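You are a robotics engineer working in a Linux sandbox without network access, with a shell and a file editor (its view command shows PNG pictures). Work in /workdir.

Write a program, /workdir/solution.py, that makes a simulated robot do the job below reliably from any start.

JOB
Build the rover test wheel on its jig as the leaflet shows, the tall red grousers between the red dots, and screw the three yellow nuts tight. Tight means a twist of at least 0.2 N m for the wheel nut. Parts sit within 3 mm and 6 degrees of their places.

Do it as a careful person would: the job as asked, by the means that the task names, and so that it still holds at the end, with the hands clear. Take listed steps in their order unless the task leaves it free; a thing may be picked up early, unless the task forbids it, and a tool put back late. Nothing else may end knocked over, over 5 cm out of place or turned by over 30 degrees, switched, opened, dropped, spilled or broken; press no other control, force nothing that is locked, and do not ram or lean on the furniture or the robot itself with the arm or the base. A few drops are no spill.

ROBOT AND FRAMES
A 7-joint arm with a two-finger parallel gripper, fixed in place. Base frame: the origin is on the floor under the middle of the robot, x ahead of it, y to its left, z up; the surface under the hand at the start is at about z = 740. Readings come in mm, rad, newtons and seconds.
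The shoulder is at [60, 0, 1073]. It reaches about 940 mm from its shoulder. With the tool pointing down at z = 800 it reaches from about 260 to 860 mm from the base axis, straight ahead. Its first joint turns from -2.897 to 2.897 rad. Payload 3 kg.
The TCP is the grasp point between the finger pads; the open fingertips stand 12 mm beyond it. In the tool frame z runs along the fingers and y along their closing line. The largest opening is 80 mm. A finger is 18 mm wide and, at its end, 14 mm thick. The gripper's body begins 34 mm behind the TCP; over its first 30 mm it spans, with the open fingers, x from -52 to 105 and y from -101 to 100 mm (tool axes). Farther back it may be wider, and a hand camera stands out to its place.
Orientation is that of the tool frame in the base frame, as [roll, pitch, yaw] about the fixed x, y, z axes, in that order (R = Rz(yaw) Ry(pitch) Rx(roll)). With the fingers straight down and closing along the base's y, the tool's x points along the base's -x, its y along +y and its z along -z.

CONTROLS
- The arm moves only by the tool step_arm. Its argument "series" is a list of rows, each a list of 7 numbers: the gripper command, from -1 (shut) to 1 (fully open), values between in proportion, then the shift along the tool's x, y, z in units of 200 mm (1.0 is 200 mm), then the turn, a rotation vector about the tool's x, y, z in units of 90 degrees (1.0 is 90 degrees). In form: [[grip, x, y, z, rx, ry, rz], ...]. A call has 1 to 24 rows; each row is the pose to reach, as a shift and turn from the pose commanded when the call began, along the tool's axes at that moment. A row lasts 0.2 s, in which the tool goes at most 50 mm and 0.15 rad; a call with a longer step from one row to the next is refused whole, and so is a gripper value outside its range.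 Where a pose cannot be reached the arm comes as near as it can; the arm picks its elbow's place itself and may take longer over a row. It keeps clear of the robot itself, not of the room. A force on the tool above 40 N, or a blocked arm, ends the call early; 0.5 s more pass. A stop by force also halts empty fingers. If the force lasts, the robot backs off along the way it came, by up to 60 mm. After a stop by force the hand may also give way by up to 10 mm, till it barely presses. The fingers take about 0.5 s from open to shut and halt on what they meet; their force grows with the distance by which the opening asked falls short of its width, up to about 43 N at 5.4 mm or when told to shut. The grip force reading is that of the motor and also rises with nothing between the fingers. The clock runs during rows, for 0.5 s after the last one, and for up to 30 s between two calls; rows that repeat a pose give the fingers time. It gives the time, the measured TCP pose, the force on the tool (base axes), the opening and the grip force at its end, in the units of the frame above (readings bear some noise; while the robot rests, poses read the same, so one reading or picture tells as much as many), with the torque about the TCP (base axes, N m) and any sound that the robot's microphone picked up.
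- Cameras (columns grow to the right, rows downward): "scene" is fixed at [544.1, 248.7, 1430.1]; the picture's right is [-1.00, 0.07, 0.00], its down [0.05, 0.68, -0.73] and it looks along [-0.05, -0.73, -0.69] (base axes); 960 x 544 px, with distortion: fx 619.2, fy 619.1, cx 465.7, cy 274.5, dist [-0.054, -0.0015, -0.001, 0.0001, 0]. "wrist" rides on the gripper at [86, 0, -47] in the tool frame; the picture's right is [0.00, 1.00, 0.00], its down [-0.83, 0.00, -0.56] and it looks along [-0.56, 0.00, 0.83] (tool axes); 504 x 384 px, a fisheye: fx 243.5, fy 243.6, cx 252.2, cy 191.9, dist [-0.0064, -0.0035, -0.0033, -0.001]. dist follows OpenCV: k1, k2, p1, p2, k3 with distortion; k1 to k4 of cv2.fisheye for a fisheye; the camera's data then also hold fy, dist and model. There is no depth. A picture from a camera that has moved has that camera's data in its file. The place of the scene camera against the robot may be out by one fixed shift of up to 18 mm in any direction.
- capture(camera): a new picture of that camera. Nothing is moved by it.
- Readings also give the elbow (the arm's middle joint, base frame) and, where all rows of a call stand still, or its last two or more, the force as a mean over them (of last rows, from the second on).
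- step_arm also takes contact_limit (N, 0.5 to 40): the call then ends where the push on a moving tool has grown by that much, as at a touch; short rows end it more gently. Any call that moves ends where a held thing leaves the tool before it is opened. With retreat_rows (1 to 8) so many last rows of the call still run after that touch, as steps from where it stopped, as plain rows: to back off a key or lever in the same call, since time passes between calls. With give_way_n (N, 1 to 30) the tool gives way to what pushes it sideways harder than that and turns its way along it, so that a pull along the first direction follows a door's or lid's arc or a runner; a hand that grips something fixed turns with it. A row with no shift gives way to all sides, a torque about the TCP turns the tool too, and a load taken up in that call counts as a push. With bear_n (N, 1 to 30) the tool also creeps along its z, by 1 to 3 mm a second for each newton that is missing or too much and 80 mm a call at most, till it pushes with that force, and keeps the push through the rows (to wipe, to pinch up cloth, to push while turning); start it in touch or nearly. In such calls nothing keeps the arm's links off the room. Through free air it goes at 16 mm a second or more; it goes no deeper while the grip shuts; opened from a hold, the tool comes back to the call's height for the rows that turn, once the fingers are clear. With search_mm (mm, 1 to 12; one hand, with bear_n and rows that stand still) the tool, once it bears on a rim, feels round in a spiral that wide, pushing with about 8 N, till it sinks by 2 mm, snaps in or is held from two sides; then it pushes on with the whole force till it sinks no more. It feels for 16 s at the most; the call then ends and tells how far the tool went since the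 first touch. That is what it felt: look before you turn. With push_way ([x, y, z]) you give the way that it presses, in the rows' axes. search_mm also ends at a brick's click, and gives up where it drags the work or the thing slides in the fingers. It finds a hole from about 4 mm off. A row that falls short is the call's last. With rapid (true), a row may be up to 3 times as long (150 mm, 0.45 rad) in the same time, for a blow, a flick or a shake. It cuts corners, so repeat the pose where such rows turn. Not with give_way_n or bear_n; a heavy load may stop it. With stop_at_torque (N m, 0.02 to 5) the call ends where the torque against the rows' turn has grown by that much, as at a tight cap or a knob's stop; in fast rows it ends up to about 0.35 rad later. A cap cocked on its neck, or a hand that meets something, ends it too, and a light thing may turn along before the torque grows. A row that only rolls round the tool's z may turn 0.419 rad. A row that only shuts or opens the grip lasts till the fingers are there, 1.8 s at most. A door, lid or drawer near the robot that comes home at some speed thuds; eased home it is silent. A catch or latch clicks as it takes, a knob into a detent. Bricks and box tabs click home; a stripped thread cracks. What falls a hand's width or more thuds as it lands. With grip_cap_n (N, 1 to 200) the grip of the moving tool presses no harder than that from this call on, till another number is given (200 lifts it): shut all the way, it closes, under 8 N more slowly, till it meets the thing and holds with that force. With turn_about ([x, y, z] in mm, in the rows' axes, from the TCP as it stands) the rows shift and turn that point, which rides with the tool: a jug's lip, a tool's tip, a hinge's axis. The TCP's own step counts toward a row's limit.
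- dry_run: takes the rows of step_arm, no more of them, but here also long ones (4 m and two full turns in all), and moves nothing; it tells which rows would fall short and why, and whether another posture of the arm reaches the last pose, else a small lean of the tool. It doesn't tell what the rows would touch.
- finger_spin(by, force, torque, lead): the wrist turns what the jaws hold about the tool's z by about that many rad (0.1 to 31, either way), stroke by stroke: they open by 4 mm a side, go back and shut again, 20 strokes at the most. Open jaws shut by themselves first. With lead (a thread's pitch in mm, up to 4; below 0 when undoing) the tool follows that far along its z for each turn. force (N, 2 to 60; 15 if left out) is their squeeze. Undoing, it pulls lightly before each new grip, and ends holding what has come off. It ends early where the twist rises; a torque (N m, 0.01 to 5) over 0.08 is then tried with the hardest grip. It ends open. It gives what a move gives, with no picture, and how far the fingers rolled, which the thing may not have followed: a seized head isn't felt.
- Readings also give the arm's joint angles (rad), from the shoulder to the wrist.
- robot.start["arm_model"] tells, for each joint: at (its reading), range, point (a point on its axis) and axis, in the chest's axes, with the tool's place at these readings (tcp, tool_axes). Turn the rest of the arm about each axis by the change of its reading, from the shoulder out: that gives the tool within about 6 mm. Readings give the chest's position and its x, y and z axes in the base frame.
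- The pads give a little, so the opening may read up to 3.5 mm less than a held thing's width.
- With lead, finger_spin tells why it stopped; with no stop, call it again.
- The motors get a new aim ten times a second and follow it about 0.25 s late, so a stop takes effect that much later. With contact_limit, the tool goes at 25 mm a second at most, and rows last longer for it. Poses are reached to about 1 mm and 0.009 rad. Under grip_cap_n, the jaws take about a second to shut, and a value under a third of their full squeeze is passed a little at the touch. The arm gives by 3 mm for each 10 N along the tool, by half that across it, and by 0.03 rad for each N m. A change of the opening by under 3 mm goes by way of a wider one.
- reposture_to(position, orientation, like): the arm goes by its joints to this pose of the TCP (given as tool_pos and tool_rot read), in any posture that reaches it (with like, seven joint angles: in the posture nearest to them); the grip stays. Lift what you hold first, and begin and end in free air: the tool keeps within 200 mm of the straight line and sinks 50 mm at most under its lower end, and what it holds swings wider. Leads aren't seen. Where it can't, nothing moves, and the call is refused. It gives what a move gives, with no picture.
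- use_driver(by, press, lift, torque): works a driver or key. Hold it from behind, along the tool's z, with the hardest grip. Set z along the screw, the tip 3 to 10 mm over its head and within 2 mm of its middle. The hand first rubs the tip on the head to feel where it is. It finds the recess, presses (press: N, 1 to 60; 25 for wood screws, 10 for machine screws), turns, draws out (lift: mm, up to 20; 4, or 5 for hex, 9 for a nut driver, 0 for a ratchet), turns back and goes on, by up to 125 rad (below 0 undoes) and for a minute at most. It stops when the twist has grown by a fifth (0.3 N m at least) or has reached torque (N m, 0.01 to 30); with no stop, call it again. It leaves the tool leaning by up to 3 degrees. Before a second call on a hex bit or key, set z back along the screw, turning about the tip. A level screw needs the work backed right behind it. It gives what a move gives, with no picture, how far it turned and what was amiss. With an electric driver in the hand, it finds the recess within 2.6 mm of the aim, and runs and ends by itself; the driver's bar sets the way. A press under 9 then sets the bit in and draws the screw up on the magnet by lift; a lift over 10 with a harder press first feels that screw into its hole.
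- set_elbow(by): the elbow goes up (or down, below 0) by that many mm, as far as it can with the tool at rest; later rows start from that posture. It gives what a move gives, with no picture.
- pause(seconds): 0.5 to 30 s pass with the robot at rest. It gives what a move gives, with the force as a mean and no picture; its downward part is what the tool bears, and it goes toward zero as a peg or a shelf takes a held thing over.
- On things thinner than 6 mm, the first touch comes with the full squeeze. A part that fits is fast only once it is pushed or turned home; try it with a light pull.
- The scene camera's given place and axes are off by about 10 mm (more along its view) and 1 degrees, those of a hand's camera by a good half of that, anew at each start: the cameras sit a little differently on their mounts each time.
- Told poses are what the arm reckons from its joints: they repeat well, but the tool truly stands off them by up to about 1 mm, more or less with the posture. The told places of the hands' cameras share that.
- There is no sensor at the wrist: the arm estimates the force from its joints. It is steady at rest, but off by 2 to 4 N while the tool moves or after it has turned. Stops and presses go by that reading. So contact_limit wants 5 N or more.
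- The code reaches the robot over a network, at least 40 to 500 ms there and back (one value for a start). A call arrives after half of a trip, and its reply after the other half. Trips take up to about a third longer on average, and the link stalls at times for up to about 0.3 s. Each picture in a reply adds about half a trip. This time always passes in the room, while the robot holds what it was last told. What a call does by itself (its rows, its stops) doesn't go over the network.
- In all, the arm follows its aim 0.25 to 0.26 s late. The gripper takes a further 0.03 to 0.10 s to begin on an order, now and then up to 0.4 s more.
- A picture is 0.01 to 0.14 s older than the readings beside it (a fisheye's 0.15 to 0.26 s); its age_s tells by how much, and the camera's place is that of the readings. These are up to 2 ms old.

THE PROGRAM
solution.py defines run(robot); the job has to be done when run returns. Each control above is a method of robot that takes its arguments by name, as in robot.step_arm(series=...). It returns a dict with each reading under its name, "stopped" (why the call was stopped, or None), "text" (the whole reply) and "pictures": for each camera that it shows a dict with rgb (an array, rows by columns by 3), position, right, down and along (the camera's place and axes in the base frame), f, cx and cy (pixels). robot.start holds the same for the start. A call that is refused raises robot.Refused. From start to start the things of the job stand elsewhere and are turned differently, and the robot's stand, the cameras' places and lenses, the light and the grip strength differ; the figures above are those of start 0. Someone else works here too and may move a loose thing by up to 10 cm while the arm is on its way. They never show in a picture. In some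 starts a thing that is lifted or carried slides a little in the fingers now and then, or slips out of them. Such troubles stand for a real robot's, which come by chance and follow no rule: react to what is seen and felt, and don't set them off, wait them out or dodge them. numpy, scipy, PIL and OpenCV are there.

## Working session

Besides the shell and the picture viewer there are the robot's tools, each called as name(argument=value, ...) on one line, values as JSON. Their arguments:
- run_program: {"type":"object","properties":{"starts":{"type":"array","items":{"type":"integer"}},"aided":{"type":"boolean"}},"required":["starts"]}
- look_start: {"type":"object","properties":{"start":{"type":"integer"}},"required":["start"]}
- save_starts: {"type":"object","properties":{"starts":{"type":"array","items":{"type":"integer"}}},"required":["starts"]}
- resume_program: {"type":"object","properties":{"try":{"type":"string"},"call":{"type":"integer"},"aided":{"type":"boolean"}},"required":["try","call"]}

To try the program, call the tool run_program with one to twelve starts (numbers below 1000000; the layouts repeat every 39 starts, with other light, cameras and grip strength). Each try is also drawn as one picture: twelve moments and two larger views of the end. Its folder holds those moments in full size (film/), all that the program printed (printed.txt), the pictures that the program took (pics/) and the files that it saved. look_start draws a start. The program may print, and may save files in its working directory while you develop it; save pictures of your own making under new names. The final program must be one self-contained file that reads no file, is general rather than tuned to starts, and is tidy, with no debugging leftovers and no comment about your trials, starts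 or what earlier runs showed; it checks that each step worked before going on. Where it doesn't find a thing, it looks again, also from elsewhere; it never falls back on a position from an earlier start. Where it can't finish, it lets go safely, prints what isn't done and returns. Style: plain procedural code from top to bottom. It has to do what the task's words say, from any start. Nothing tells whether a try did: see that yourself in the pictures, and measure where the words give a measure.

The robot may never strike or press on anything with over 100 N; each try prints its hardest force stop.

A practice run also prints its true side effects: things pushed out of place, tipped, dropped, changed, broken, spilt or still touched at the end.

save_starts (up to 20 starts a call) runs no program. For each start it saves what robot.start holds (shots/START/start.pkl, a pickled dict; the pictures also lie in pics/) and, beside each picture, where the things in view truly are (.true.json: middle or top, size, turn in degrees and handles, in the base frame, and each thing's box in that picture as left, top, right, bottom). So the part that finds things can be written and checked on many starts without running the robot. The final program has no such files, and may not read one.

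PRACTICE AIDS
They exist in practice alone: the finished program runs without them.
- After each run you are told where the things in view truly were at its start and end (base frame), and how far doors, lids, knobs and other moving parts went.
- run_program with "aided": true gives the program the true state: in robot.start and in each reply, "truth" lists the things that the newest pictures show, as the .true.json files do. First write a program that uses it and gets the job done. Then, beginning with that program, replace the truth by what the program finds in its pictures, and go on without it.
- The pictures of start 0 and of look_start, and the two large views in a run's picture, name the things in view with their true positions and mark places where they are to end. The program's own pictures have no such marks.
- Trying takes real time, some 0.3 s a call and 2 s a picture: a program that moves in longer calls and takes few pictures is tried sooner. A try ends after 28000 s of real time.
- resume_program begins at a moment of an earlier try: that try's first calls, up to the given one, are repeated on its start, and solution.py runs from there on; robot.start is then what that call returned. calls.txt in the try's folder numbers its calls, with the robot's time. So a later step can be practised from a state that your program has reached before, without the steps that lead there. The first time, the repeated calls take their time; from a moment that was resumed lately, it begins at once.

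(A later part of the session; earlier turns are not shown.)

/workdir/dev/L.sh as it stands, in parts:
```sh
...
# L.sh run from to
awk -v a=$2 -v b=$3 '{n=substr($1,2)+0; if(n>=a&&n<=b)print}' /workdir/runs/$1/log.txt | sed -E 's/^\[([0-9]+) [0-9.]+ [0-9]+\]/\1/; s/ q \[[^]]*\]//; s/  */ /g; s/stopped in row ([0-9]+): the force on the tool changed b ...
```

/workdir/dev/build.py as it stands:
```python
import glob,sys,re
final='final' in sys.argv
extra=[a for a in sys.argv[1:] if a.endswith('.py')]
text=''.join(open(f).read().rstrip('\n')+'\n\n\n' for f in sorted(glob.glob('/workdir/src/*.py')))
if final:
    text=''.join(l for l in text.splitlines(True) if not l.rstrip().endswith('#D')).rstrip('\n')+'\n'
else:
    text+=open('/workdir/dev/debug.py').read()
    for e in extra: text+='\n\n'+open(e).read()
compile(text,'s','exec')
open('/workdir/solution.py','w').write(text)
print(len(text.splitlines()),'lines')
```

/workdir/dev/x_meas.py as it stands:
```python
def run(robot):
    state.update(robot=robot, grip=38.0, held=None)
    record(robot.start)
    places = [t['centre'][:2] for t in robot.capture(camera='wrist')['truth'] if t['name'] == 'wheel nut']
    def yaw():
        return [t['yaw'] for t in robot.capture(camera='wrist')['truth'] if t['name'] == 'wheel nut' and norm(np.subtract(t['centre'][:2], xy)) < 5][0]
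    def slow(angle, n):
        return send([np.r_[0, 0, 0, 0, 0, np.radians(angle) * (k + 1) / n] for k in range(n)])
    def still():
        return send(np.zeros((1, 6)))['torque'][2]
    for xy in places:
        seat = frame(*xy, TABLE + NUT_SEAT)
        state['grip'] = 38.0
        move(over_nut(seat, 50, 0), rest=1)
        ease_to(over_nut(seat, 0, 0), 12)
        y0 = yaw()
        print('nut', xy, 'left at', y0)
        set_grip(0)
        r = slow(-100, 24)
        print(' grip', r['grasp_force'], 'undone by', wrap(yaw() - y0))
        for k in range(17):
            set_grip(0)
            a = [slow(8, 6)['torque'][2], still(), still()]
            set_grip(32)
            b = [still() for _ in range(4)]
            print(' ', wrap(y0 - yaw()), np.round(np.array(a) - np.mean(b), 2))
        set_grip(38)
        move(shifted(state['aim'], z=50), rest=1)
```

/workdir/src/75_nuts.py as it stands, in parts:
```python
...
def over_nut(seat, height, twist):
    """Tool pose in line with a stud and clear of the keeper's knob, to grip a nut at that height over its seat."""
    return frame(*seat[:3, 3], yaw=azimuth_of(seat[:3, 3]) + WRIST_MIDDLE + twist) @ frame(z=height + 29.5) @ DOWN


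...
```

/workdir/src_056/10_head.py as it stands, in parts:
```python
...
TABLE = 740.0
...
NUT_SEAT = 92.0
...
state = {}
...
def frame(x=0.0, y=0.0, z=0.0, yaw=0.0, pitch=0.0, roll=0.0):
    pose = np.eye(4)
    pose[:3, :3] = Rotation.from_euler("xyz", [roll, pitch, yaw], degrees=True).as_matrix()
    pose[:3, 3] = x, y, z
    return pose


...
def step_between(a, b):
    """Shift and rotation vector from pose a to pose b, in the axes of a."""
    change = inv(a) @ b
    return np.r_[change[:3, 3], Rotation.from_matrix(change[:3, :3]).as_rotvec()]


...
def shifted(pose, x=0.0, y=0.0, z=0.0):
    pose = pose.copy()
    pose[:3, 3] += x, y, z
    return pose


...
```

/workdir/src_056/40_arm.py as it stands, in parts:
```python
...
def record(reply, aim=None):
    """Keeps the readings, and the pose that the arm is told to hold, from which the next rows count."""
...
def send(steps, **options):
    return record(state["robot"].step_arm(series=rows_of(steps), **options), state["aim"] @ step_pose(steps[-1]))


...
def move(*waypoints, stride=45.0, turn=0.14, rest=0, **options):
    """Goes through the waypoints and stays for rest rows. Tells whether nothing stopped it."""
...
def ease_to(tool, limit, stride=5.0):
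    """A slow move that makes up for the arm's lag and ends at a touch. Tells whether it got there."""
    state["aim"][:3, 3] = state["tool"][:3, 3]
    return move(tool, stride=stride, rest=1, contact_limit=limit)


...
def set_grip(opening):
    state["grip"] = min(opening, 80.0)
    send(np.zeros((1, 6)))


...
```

run_program(starts=[52013,52018,61,40])

```text
start 52013: the program ran to its end; ended at 1075 s after 501 calls; force stops 0; side effects: none; picture: runs/078_start52013/film.png
truly, at the start (base frame, mm): hub flange middle [7.0, 761.0, 752.0], turned 67.0 degrees; slotted rim middle [-63.0, 433.0, 765.0], turned -116.0 degrees; tall grouser middle [248.0, 604.0, 768.0], turned 104.0 degrees; low grouser middle [199.0, 586.0, 768.0], turned 104.0 degrees; low grouser middle [300.0, 611.0, 768.0], turned 104.0 degrees; tall grouser middle [282.0, 681.0, 768.0], turned 104.0 degrees; low grouser middle [183.0, 651.0, 768.0], turned 104.0 degrees; low grouser middle [233.0, 663.0, 768.0], turned 104.0 degrees; tall grouser middle [165.0, 721.0, 768.0], turned 104.0 degrees; low grouser middle [217.0, 728.0, 768.0], turned 104.0 degrees; low grouser middle [267.0, 741.0, 768.0], turned 104.0 degrees; keeper disc middle [-195.0, 677.0, 748.0], turned -120.0 degrees; wheel nut middle [228.0, 518.0, 759.0], turned -170.0 degrees; wheel nut middle [267.0, 530.0, 759.0], turned -166.0 degrees; wheel nut middle [320.0, 543.0, 759.0], turned -166.0 degrees; sample tin middle [405.0, 552.0, 757.0], turned 7.0 degrees
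truly, at the end (base frame, mm): slotted rim middle [35.0, 636.0, 803.0], turned -120.0 degrees; tall grouser middle [-23.0, 602.0, 805.0], turned -150.0 degrees; low grouser middle [-25.0, 647.0, 805.0], turned 170.0 degrees; low grouser middle [96.0, 647.0, 805.0], turned 9.0 degrees; tall grouser middle [35.0, 704.0, 805.0], turned 90.0 degrees; low grouser middle [56.0, 578.0, 805.0], turned -71.0 degrees; low grouser middle [14.0, 578.0, 805.0], turned -110.0 degrees; tall grouser middle [93.0, 602.0, 805.0], turned -30.0 degrees; low grouser middle [75.0, 683.0, 805.0], turned 50.0 degrees; keeper disc middle [35.0, 637.0, 836.0], turned 120.0 degrees; wheel nut middle [35.0, 669.0, 845.0], turned 170.0 degrees; wheel nut middle [8.0, 621.0, 845.0], turned 35.0 degrees; wheel nut middle [63.0, 621.0, 845.0], turned 62.0 degrees; wheel leaflet middle [23.0, 933.0, 873.0], turned -1.0 degrees; parts board middle [241.0, 632.0, 748.0], turned 14.0 degrees
The wheel is built and its three nuts are tight.

start 52018: the program ran to its end; ended at 892 s after 478 calls; force stops 0; side effects: none; picture: runs/078_start52018/film.png
truly, at the start (base frame, mm): hub flange middle [568.0, 607.0, 752.0], turned -56.0 degrees; slotted rim middle [229.0, 357.0, 765.0], turned -36.0 degrees; tall grouser middle [589.0, 248.0, 768.0], turned 49.0 degrees; low grouser middle [546.0, 278.0, 768.0], turned 49.0 degrees; low grouser middle [625.0, 210.0, 768.0], turned 49.0 degrees; tall grouser middle [672.0, 265.0, 768.0], turned 49.0 degrees; low grouser middle [590.0, 329.0, 768.0], turned 49.0 degrees; low grouser middle [629.0, 295.0, 768.0], turned 49.0 degrees; tall grouser middle [637.0, 384.0, 768.0], turned 49.0 degrees; low grouser middle [673.0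, 345.0, 768.0], turned 49.0 degrees; low grouser middle [712.0, 311.0, 768.0], turned 49.0 degrees; keeper disc middle [397.0, 638.0, 748.0], turned -29.0 degrees; wheel nut middle [498.0, 227.0, 759.0], turned 139.0 degrees; wheel nut middle [539.0, 191.0, 759.0], turned 139.0 degrees; wheel nut middle [583.0, 130.0, 759.0], turned 94.0 degrees; sample tin middle [712.0, 139.0, 757.0], turned -38.0 degrees
truly, at the end (base frame, mm): slotted rim middle [510.0, 461.0, 803.0], turned -45.0 degrees; tall grouser middle [445.0, 479.0, 805.0], turned 165.0 degrees; low grouser middle [454.0, 435.0, 805.0], turned -155.0 degrees; low grouser middle [483.0, 405.0, 805.0], turned -115.0 degrees; tall grouser middle [557.0, 509.0, 805.0], turned 45.0 degrees; low grouser middle [474.0, 512.0, 805.0], turned 125.0 degrees; low grouser middle [515.0, 522.0, 805.0], turned 85.0 degrees; tall grouser middle [527.0, 396.0, 805.0], turned -75.0 degrees; low grouser middle [571.0, 467.0, 805.0], turned 5.0 degrees; low grouser middle [560.0, 425.0, 805.0], turned -35.0 degrees; keeper disc middle [511.0, 461.0, 836.0], turned -165.0 degrees; wheel nut middle [533.0, 484.0, 845.0], turned 146.0 degrees; wheel nut middle [480.0, 469.0, 845.0], turned -98.0 degrees; wheel nut middle [519.0, 430.0, 845.0], turned -151.0 degrees; wheel leaflet middle [724.0, 674.0, 873.0], turned -45.0 degrees; parts board middle [608.0, 270.0, 748.0], turned -41.0 degrees
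The wheel is built and its three nuts are tight.

start 61: the program ran to its end; ended at 1031 s after 499 calls; force stops 0; side effects: none; picture: runs/078_start61/film.png
truly, at the start (base frame, mm): hub flange middle [519.0, 640.0, 752.0], turned -141.0 degrees; slotted rim middle [285.0, 491.0, 765.0], turned 33.0 degrees; tall grouser middle [557.0, 303.0, 768.0], turned 36.0 degrees; low grouser middle [522.0, 342.0, 768.0], turned 36.0 degrees; low grouser middle [583.0, 258.0, 768.0], turned 36.0 degrees; tall grouser middle [641.0, 300.0, 768.0], turned 36.0 degrees; low grouser middle [576.0, 381.0, 768.0], turned 36.0 degrees; low grouser middle [606.0, 339.0, 768.0], turned 36.0 degrees; tall grouser middle [634.0, 424.0, 768.0], turned 36.0 degrees; low grouser middle [661.0, 379.0, 768.0], turned 36.0 degrees; low grouser middle [691.0, 337.0, 768.0], turned 36.0 degrees; keeper disc middle [362.0, 703.0, 748.0], turned 10.0 degrees; wheel nut middle [463.0, 303.0, 759.0], turned 126.0 degrees; wheel nut middle [495.0, 258.0, 759.0], turned 126.0 degrees; wheel nut middle [537.0, 215.0, 759.0], turned -130.0 degrees; parts board middle [580.0, 320.0, 748.0], turned -54.0 degrees
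truly, at the end (base frame, mm): slotted rim middle [476.0, 497.0, 803.0], turned 75.0 degrees; tall grouser middle [411.0, 515.0, 805.0], turned 165.0 degrees; low grouser middle [441.0, 548.0, 805.0], turned 125.0 degrees; low grouser middle [420.0, 471.0, 805.0], turned -155.0 degrees; tall grouser middle [494.0, 432.0, 805.0], turned -75.0 degrees; low grouser middle [449.0, 441.0, 805.0], turned -115.0 degrees; low grouser middle [527.0, 461.0, 805.0], turned -35.0 degrees; tall grouser middle [524.0, 544.0, 805.0], turned 45.0 degrees; low grouser middle [538.0, 502.0, 805.0], turned 5.0 degrees; low grouser middle [482.0, 558.0, 805.0], turned 85.0 degrees; keeper disc middle [476.0, 497.0, 836.0], turned -45.0 degrees; wheel nut middle [498.0, 519.0, 845.0], turned -56.0 degrees; wheel nut middle [444.0, 505.0, 845.0], turned 174.0 degrees; wheel nut middle [483.0, 465.0, 845.0], turned 122.0 degrees; wheel leaflet middle [689.0, 710.0, 873.0], turned -45.0 degrees; parts board middle [580.0, 320.0, 748.0], turned -54.0 degrees
The wheel is built and its three nuts are tight.

start 40: the program ran to its end; ended at 1301 s after 568 calls; force stops 0; side effects: none; picture: runs/078_start40/film.png
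truly, at the start (base frame, mm): hub flange middle [610.0, 564.0, 752.0], turned 41.0 degrees; slotted rim middle [271.0, 321.0, 765.0], turned -58.0 degrees; tall grouser middle [660.0, 325.0, 768.0], turned 57.0 degrees; low grouser middle [613.0, 349.0, 768.0], turned 57.0 degrees; low grouser middle [700.0, 291.0, 768.0], turned 57.0 degrees; tall grouser middle [740.0, 352.0, 768.0], turned 57.0 degrees; low grouser middle [650.0, 405.0, 768.0], turned 57.0 degrees; low grouser middle [693.0, 376.0, 768.0], turned 57.0 degrees; tall grouser middle [690.0, 465.0, 768.0], turned 57.0 degrees; low grouser middle [730.0, 432.0, 768.0], turned 57.0 degrees; low grouser middle [774.0, 403.0, 768.0], turned 57.0 degrees; keeper disc middle [380.0, 562.0, 748.0], turned -109.0 degrees; wheel nut middle [566.0, 314.0, 759.0], turned 68.0 degrees; wheel nut middle [618.0, 261.0, 759.0], turned 147.0 degrees; wheel nut middle [664.0, 231.0, 759.0], turned 147.0 degrees; parts board middle [675.0, 349.0, 748.0], turned -33.0 degrees
truly, at the end (base frame, mm): slotted rim middle [511.0, 460.0, 803.0], turned -45.0 degrees; tall grouser middle [446.0, 477.0, 805.0], turned 165.0 degrees; low grouser middle [475.0, 511.0, 805.0], turned 125.0 degrees; low grouser middle [561.0, 425.0, 805.0], turned -35.0 degrees; tall grouser middle [528.0, 396.0, 805.0], turned -75.0 degrees; low grouser middle [516.0, 522.0, 805.0], turned 85.0 degrees; low grouser middle [455.0, 434.0, 805.0], turned -155.0 degrees; tall grouser middle [558.0, 508.0, 805.0], turned 45.0 degrees; low grouser middle [572.0, 466.0, 805.0], turned 5.0 degrees; low grouser middle [485.0, 404.0, 805.0], turned -115.0 degrees; keeper disc middle [511.0, 461.0, 836.0], turned -45.0 degrees; wheel nut middle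 [533.0, 484.0, 845.0], turned -14.0 degrees; wheel nut middle [480.0, 469.0, 845.0], turned 130.0 degrees; wheel nut middle [519.0, 430.0, 845.0], turned 47.0 degrees; wheel leaflet middle [724.0, 674.0, 873.0], turned -45.0 degrees; parts board middle [675.0, 349.0, 748.0], turned -33.0 degrees
A tall grouser has slipped out of the fingers.
A wheel nut is no longer where it was seen.
The wheel is built and its three nuts are tight.
```

```bash
cd /workdir && python3 - <<'E'
import glob,re
for f in sorted(glob.glob('/workdir/runs/078*/log.txt')):
    s=open(f).read()
    g=[float(x) for x in re.findall(r'op 2[47]\.\d ([\d.]+)',s)]
    sp=re.findall(r", (8\d\d\.\d)\] F[^\n]*?(rose to the torque asked for)? *\{[^}]*'fingers rolled': ([\d.]+)",s)
    print(max(g),f.split('/')[-2],' '.join(('+' if a else '-')+b[:3]+'@'+z for z,a,b in sp))
E
for s in 52018 61; do n=$(grep -n -m1 "plan flange" runs/078_start$s/log.txt | cut -d: -f1); sed -n "$n,$((n+22))p" runs/078_start$s/log.txt | sed -E 's/ q \[[^]]*\]//; s/  */ /g' | cut -c1-130; done; tail -1 runs/078_start61/calls.txt
sed -i 's/r = slow(-100, 24)/r = slow(-100, 24)\n        if wrap(yaw() - y0) < 30:\n            print(" could not be undone")\n            set_grip(38); move(shifted(state["aim"], z=50), rest=1)\n            continue/' dev/x_meas.py; python3 dev/build.py dev/x_meas.py
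```

```text
20.6 078_start40 -8.1@862.0 +0.2@862.2 -8.1@860.5 -3.1@861.5 -8.1@862.9 +3.0@862.6 -8.1@861.5 +0.3@861.3 -8.1@862.6 +0.0@863.0 +6.0@862.6 -8.1@862.5 -3.1@863.6 -8.1@862.8 +0.0@862.5
24.4 078_start52013 -8.1@859.9 +0.0@859.6 -8.1@860.3 +0.0@860.2 -8.1@860.7 +0.8@860.7 -8.1@861.1 +0.0@861.2 -8.1@860.8 +0.0@860.7 -8.1@860.5 +0.5@860.3
38.7 078_start52018 +4.5@860.0 +4.5@860.0 -8.1@859.5 +0.0@859.5 +0.0@861.3 +0.0@861.1 +0.0@861.4
20.6 078_start61 -8.1@861.9 -3.1@862.4 -8.1@862.7 +0.0@862.9 -8.1@861.5 +0.0@861.3 +0.7@860.5 -8.1@862.5 +0.0@862.4 -8.1@862.9 +0.0@862.8 -8.1@862.3 +0.0@862.7
[22 43.8 82] plan flange [567.89 606.9 750.72] yaw 33.8 tilt 0.0 q 0.00 cost 3.5 [ 28. 40. -5. -65. 698.]
[23 61.3 85] . [568.8, 610.0, 836.6] F [1.4, 2.5, 0.1] op 40.0 0.1 
[24 62.1 86] . [569.0, 610.0, 837.0] F [1.5, 2.1, -0.3] op 40.0 0.1 
[25 62.1 88] confirm flange [568.04 606.15 750.22] yaw 33.7 tilt 0.0 q 0.82 [0.82 0.82 0.82] [-0.29 -0.71 -0.5 -0.11] [ 0.06 -0.01
[26 65.2 89] . [569.9, 608.1, 789.2] F [-0.4, -1.8, 0.6] op 40.0 0.1 
[27 66.0 89] . [570.0, 608.1, 789.4] F [0.1, -2.1, 0.7] op 40.0 0.0 
[28 66.0 91] confirm flange [567.96 606.18 750.26] yaw 33.7 tilt 0.1 q 0.83 [0.82 0.83 0.8 ] [-0.03 0.07 0.04 -0.01] [ 0.01 0. -0.
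[29 68.6 92] . [570.7, 607.9, 762.4] F [-0.6, 0.0, 1.3] op 40.0 0.0 
[29 68.6 92] at grip [-0.28 -0.08 -0.37 -0.02 0.18 -0.2 ]
[30 69.6 94] . [570.7, 607.9, 762.3] F [-0.3, -0.8, 1.2] op 27.3 38.2 
[31 73.4 98] . [513.4, 463.1, 884.6] F [-0.9, 0.8, -1.5] op 27.3 37.4 
[32 74.2 99] . [513.4, 463.2, 884.6] F [-0.7, 0.7, -1.7] op 27.3 37.9 
[33 74.2 101] hold *0.72 [-0.3 0. -0.6 -0.3] 0.72 [-0.3 0. -0.6 -0.4] 0.72 [-0.3 0. -0.6 -0.4] 0.72 [-0.3 0. -0.6 -0.4] 0.72 [-0.3
[34 76.6 103] . [512.5, 463.3, 871.4] F [0.2, 0.8, -1.5] op 27.3 38.0 
[34 76.6 103] over [-0.1 0.03 0.33 -0.23 -0.03 0.04] rise 23.2
[35 78.0 104] . [512.5, 463.2, 860.7] F [0.6, -0.5, -0.6] op 27.3 38.2 
[36 80.4 107] . [513.0, 462.9, 815.6] F [-1.7, -1.6, -1.6] op 27.3 37.5 
[36 80.4 107] in [ 0.56 -0.29 22.88]
[37 81.3 108] . [513.0, 462.9, 815.7] F [-1.9, -1.9, -0.6] op 40.3 0.0 
[38 82.7 109] . [512.5, 461.9, 864.9] F [-1.2, -0.6, -1.9] op 40.3 0.0 
[39 83.5 110] . [512.5, 462.2, 865.0] F [-1.1, -0.9, -1.2] op 40.3 0.0 
[40 83.5 111] seated? flange home 0.65 [-0.16 -0.03 -0.66] high 0.67 [ 0.13 0.1 -1.02 -0.09 -0.44 0.33] -> -0.7 mm
[40 83.5 111] strict 0.65
[22 41.8 82] plan flange [518.16 640.01 750.64] yaw 69.3 tilt 0.0 q 0.00 cost 3.2 [ 28. 40. -5. -94. 693.]
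[23 59.4 86] . [516.6, 639.0, 838.1] F [1.9, -1.0, 0.2] op 40.0 0.0 
[24 60.2 87] . [516.7, 639.0, 838.2] F [1.2, -1.0, 0.4] op 40.0 0.0 
[25 60.2 88] confirm flange [519.16 640.2 749.97] yaw 69.1 tilt 0.0 q 0.82 [0.81 0.82 0.82] [ 0.53 -0.86 -0.66 -0.17] [ 0.06 -0.12
[26 63.2 89] . [517.0, 639.7, 789.4] F [-2.0, 1.0, -0.3] op 40.0 0.1 
[27 63.9 89] . [517.0, 639.7, 789.6] F [-1.9, 1.4, 0.0] op 40.0 0.0 
[28 63.9 91] confirm flange [519.11 640.2 749.88] yaw 69.2 tilt 0.1 q 0.83 [0.83 0.83 0.8 ] [-0.01 0.04 -0.1 0.03] [ 0.01 -0.02 -0
[29 66.5 92] . [516.0, 639.9, 761.0] F [-1.2, -1.1, 0.4] op 40.0 0.0 
[29 66.5 92] at grip [ 0.16 0.19 0.61 -0.12 -0.16 0.14]
[30 67.4 94] . [516.1, 639.9, 761.1] F [-0.1, -0.8, 0.5] op 27.6 19.8 
[31 71.2 98] . [470.4, 497.1, 882.2] F [0.7, 0.1, 0.2] op 27.6 20.5 
[32 71.9 98] . [470.5, 497.2, 882.2] F [0.3, 0.1, -0.5] op 27.6 20.0 
[33 71.9 100] hold *0.65 [ 0.2 0.2 -0.1 0. ] 0.65 [ 0.2 0.2 -0.1 0. ] 0.65 [ 0.2 0.2 -0.1 0.1] 0.65 [ 0.2 0.2 -0.1 0. ] 0.65 [ 0.2
[34 74.1 102] . [472.9, 497.2, 870.8] F [-0.2, 1.1, -1.3] op 27.6 20.6 
[34 74.1 102] over [-0.45 0.51 -0.27 0.12 -0.22 0.28] rise 23.7
[35 75.4 103] . [472.4, 496.3, 857.9] F [0.4, 1.4, -1.1] op 27.6 19.9 
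[36 77.8 105] . [472.8, 496.6, 816.0] F [0.9, -2.5, -1.5] op 27.6 20.1 
[36 77.8 105] in [ 0.44 -0.21 24.51]
[37 78.7 106] . [472.7, 496.6, 816.0] F [0.7, -3.2, -0.5] op 40.6 0.1 
[38 80.1 107] . [472.4, 495.8, 865.3] F [1.1, -1.3, -2.3] op 40.6 0.0 
[39 80.8 107] . [472.5, 496.1, 865.5] F [0.9, -1.2, -2.1] op 40.6 0.1 
[40 80.8 109] seated? flange home 0.63 [ 0.34 -0.72 -0.56] high 0.65 [-0.21 -0.91 -0.82 -0.36 0.05 1.04] -> -0.6 mm
[40 80.8 109] strict 0.63
499 1030.5 s step_arm
1793 lines
```

resume_program(try="078_start61", call=499, aided=true)

```text
start 61: the program ran to its end; ended at 1073 s after 25 calls; force stops 0; side effects: none; picture: runs/079_start61/film.png
truly, at the start (base frame, mm): hub flange middle [519.0, 640.0, 752.0], turned -141.0 degrees; slotted rim middle [285.0, 491.0, 765.0], turned 33.0 degrees; tall grouser middle [557.0, 303.0, 768.0], turned 36.0 degrees; low grouser middle [522.0, 342.0, 768.0], turned 36.0 degrees; low grouser middle [583.0, 258.0, 768.0], turned 36.0 degrees; tall grouser middle [641.0, 300.0, 768.0], turned 36.0 degrees; low grouser middle [576.0, 381.0, 768.0], turned 36.0 degrees; low grouser middle [606.0, 339.0, 768.0], turned 36.0 degrees; tall grouser middle [634.0, 424.0, 768.0], turned 36.0 degrees; low grouser middle [661.0, 379.0, 768.0], turned 36.0 degrees; low grouser middle [691.0, 337.0, 768.0], turned 36.0 degrees; keeper disc middle [362.0, 703.0, 748.0], turned 10.0 degrees; wheel nut middle [463.0, 303.0, 759.0], turned 126.0 degrees; wheel nut middle [495.0, 258.0, 759.0], turned 126.0 degrees; wheel nut middle [537.0, 215.0, 759.0], turned -130.0 degrees; parts board middle [580.0, 320.0, 748.0], turned -54.0 degrees
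truly, at the end (base frame, mm): slotted rim middle [476.0, 497.0, 803.0], turned 75.0 degrees; low grouser middle [441.0, 548.0, 805.0], turned 125.0 degrees; low grouser middle [420.0, 471.0, 805.0], turned -155.0 degrees; tall grouser middle [494.0, 432.0, 805.0], turned -75.0 degrees; low grouser middle [449.0, 441.0, 805.0], turned -115.0 degrees; low grouser middle [527.0, 461.0, 805.0], turned -35.0 degrees; tall grouser middle [524.0, 544.0, 805.0], turned 45.0 degrees; low grouser middle [538.0, 502.0, 805.0], turned 5.0 degrees; low grouser middle [482.0, 558.0, 805.0], turned 85.0 degrees; keeper disc middle [476.0, 497.0, 836.0], turned -45.0 degrees; wheel nut middle [498.0, 519.0, 845.0], turned -54.0 degrees; wheel nut middle [444.0, 505.0, 845.0], turned 176.0 degrees; wheel nut middle [483.0, 465.0, 845.0], turned 124.0 degrees; parts board middle [580.0, 320.0, 748.0], turned -54.0 degrees; wheel leaflet middle [689.0, 710.0, 873.0], turned -45.0 degrees; sample tin middle [739.0, 237.0, 757.0], turned -49.0 degrees
nut [498.0, 519.0] left at -56.0
 could not be undone
nut [444.0, 505.0] left at 174.0
 could not be undone
nut [483.0, 465.0] left at 122.0
 could not be undone
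```

```bash
cd /workdir && cat > dev/x_mu.py <<'E'
def run(robot):
    state.update(robot=robot, grip=38.0, held=None)
    record(robot.start)
    for xy in ((498, 519), (444, 505)):
        seat = frame(*xy, TABLE + NUT_SEAT)
        state['grip'] = 38.0
        move(over_nut(seat, 50, 0), rest=1)
        home = over_nut(seat, 0, 0)
        ease_to(home, 12)
        for limit in (14, 16, 18, 20, 22, 24, 26):
            for sign in (1, -1):
                move(home @ frame(-sign * 3), rest=2)
                set_grip(0)
                a = send(np.zeros((3, 6)))
                t0 = state['tool']
                r = send([np.r_[sign * 1.5 * (k + 1), 0, 0, 0, 0, 0] for k in range(7)], contact_limit=limit)
                print(xy, limit, sign, 'grip', a['grasp_force'], 'STOP' if r['stopped'] else 'slid', 'went %.1f' % step_between(t0, state['tool'])[0], 'F %.1f' % (t0[:3, 0] @ np.subtract(r['contact_force'], a['contact_force'])))
                set_grip(34)
        move(shifted(state['aim'], z=50), rest=1)
E
python3 dev/build.py dev/x_mu.py
```

```text
1780 lines
```

resume_program(try="078_start61", call=499)

```text
start 61: the program ran to its end; ended at 1220 s after 146 calls; force stops 0; side effects: none; picture: runs/080_start61/film.png
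truly, at the start (base frame, mm): hub flange middle [519.0, 640.0, 752.0], turned -141.0 degrees; slotted rim middle [285.0, 491.0, 765.0], turned 33.0 degrees; tall grouser middle [557.0, 303.0, 768.0], turned 36.0 degrees; low grouser middle [522.0, 342.0, 768.0], turned 36.0 degrees; low grouser middle [583.0, 258.0, 768.0], turned 36.0 degrees; tall grouser middle [641.0, 300.0, 768.0], turned 36.0 degrees; low grouser middle [576.0, 381.0, 768.0], turned 36.0 degrees; low grouser middle [606.0, 339.0, 768.0], turned 36.0 degrees; tall grouser middle [634.0, 424.0, 768.0], turned 36.0 degrees; low grouser middle [661.0, 379.0, 768.0], turned 36.0 degrees; low grouser middle [691.0, 337.0, 768.0], turned 36.0 degrees; keeper disc middle [362.0, 703.0, 748.0], turned 10.0 degrees; wheel nut middle [463.0, 303.0, 759.0], turned 126.0 degrees; wheel nut middle [495.0, 258.0, 759.0], turned 126.0 degrees; wheel nut middle [537.0, 215.0, 759.0], turned -130.0 degrees; parts board middle [580.0, 320.0, 748.0], turned -54.0 degrees
truly, at the end (base frame, mm): slotted rim middle [476.0, 497.0, 803.0], turned 75.0 degrees; tall grouser middle [411.0, 515.0, 805.0], turned 165.0 degrees; low grouser middle [441.0, 548.0, 805.0], turned 125.0 degrees; low grouser middle [420.0, 471.0, 805.0], turned -155.0 degrees; tall grouser middle [494.0, 432.0, 805.0], turned -75.0 degrees; low grouser middle [449.0, 441.0, 805.0], turned -115.0 degrees; low grouser middle [527.0, 461.0, 805.0], turned -35.0 degrees; tall grouser middle [524.0, 544.0, 805.0], turned 45.0 degrees; low grouser middle [538.0, 502.0, 805.0], turned 5.0 degrees; low grouser middle [482.0, 558.0, 805.0], turned 85.0 degrees; keeper disc middle [476.0, 497.0, 836.0], turned -45.0 degrees; wheel nut middle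 [498.0, 519.0, 845.0], turned -56.0 degrees; wheel nut middle [444.0, 505.0, 845.0], turned 175.0 degrees; wheel nut middle [483.0, 465.0, 845.0], turned 122.0 degrees; parts board middle [580.0, 320.0, 748.0], turned -54.0 degrees; wheel leaflet middle [689.0, 710.0, 873.0], turned -45.0 degrees
(498, 519) 14 1 grip 19.6 STOP went 0.2 F -2.3
(498, 519) 14 -1 grip 20.0 STOP went -0.1 F -4.0
(498, 519) 16 1 grip 19.9 STOP went 0.8 F -1.1
(498, 519) 16 -1 grip 19.9 STOP went -0.1 F 2.2
(498, 519) 18 1 grip 20.4 STOP went 3.5 F -3.1
(498, 519) 18 -1 grip 20.0 STOP went -1.2 F -0.9
(498, 519) 20 1 grip 20.2 slid went 3.0 F -18.3
(498, 519) 20 -1 grip 19.3 STOP went 0.0 F -0.6
(498, 519) 22 1 grip 20.0 slid went 2.6 F -17.1
(498, 519) 22 -1 grip 19.9 STOP went -0.1 F 3.1
(498, 519) 24 1 grip 19.4 slid went 3.2 F -19.8
(498, 519) 24 -1 grip 20.5 STOP went -0.1 F -0.0
(498, 519) 26 1 grip 20.3 slid went 2.5 F -18.1
(498, 519) 26 -1 grip 19.7 STOP went 0.0 F 1.8
(444, 505) 14 1 grip 20.1 STOP went 0.1 F -4.0
(444, 505) 14 -1 grip 19.8 STOP went -0.1 F -3.7
(444, 505) 16 1 grip 19.9 STOP went 0.2 F 4.3
(444, 505) 16 -1 grip 20.3 STOP went -0.2 F 1.3
(444, 505) 18 1 grip 19.8 STOP went 0.1 F -0.1
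(444, 505) 18 -1 grip 20.4 STOP went -0.1 F -1.3
(444, 505) 20 1 grip 20.1 STOP went 0.2 F -4.8
(444, 505) 20 -1 grip 19.3 STOP went -0.3 F -3.1
(444, 505) 22 1 grip 19.5 STOP went 3.2 F 3.4
(444, 505) 22 -1 grip 19.6 STOP went -0.2 F 1.4
(444, 505) 24 1 grip 20.2 slid went 4.4 F -12.9
(444, 505) 24 -1 grip 19.8 slid went -3.0 F 19.1
(444, 505) 26 1 grip 20.4 slid went 4.2 F -19.5
(444, 505) 26 -1 grip 20.6 slid went -2.4 F 23.7
```

```bash
cd /workdir && cp dev/solution_078.py solution.py
```

```text
(no output)
```

```bash
cd /workdir && cmp solution.py dev/solution_078.py && wc -l solution.py && python3 -c "import ast;ast.parse(open('solution.py').read())" && grep -n "open(\|truth\|imwrite\|pickle" solution.py | head
```

```text
1683 solution.py
```

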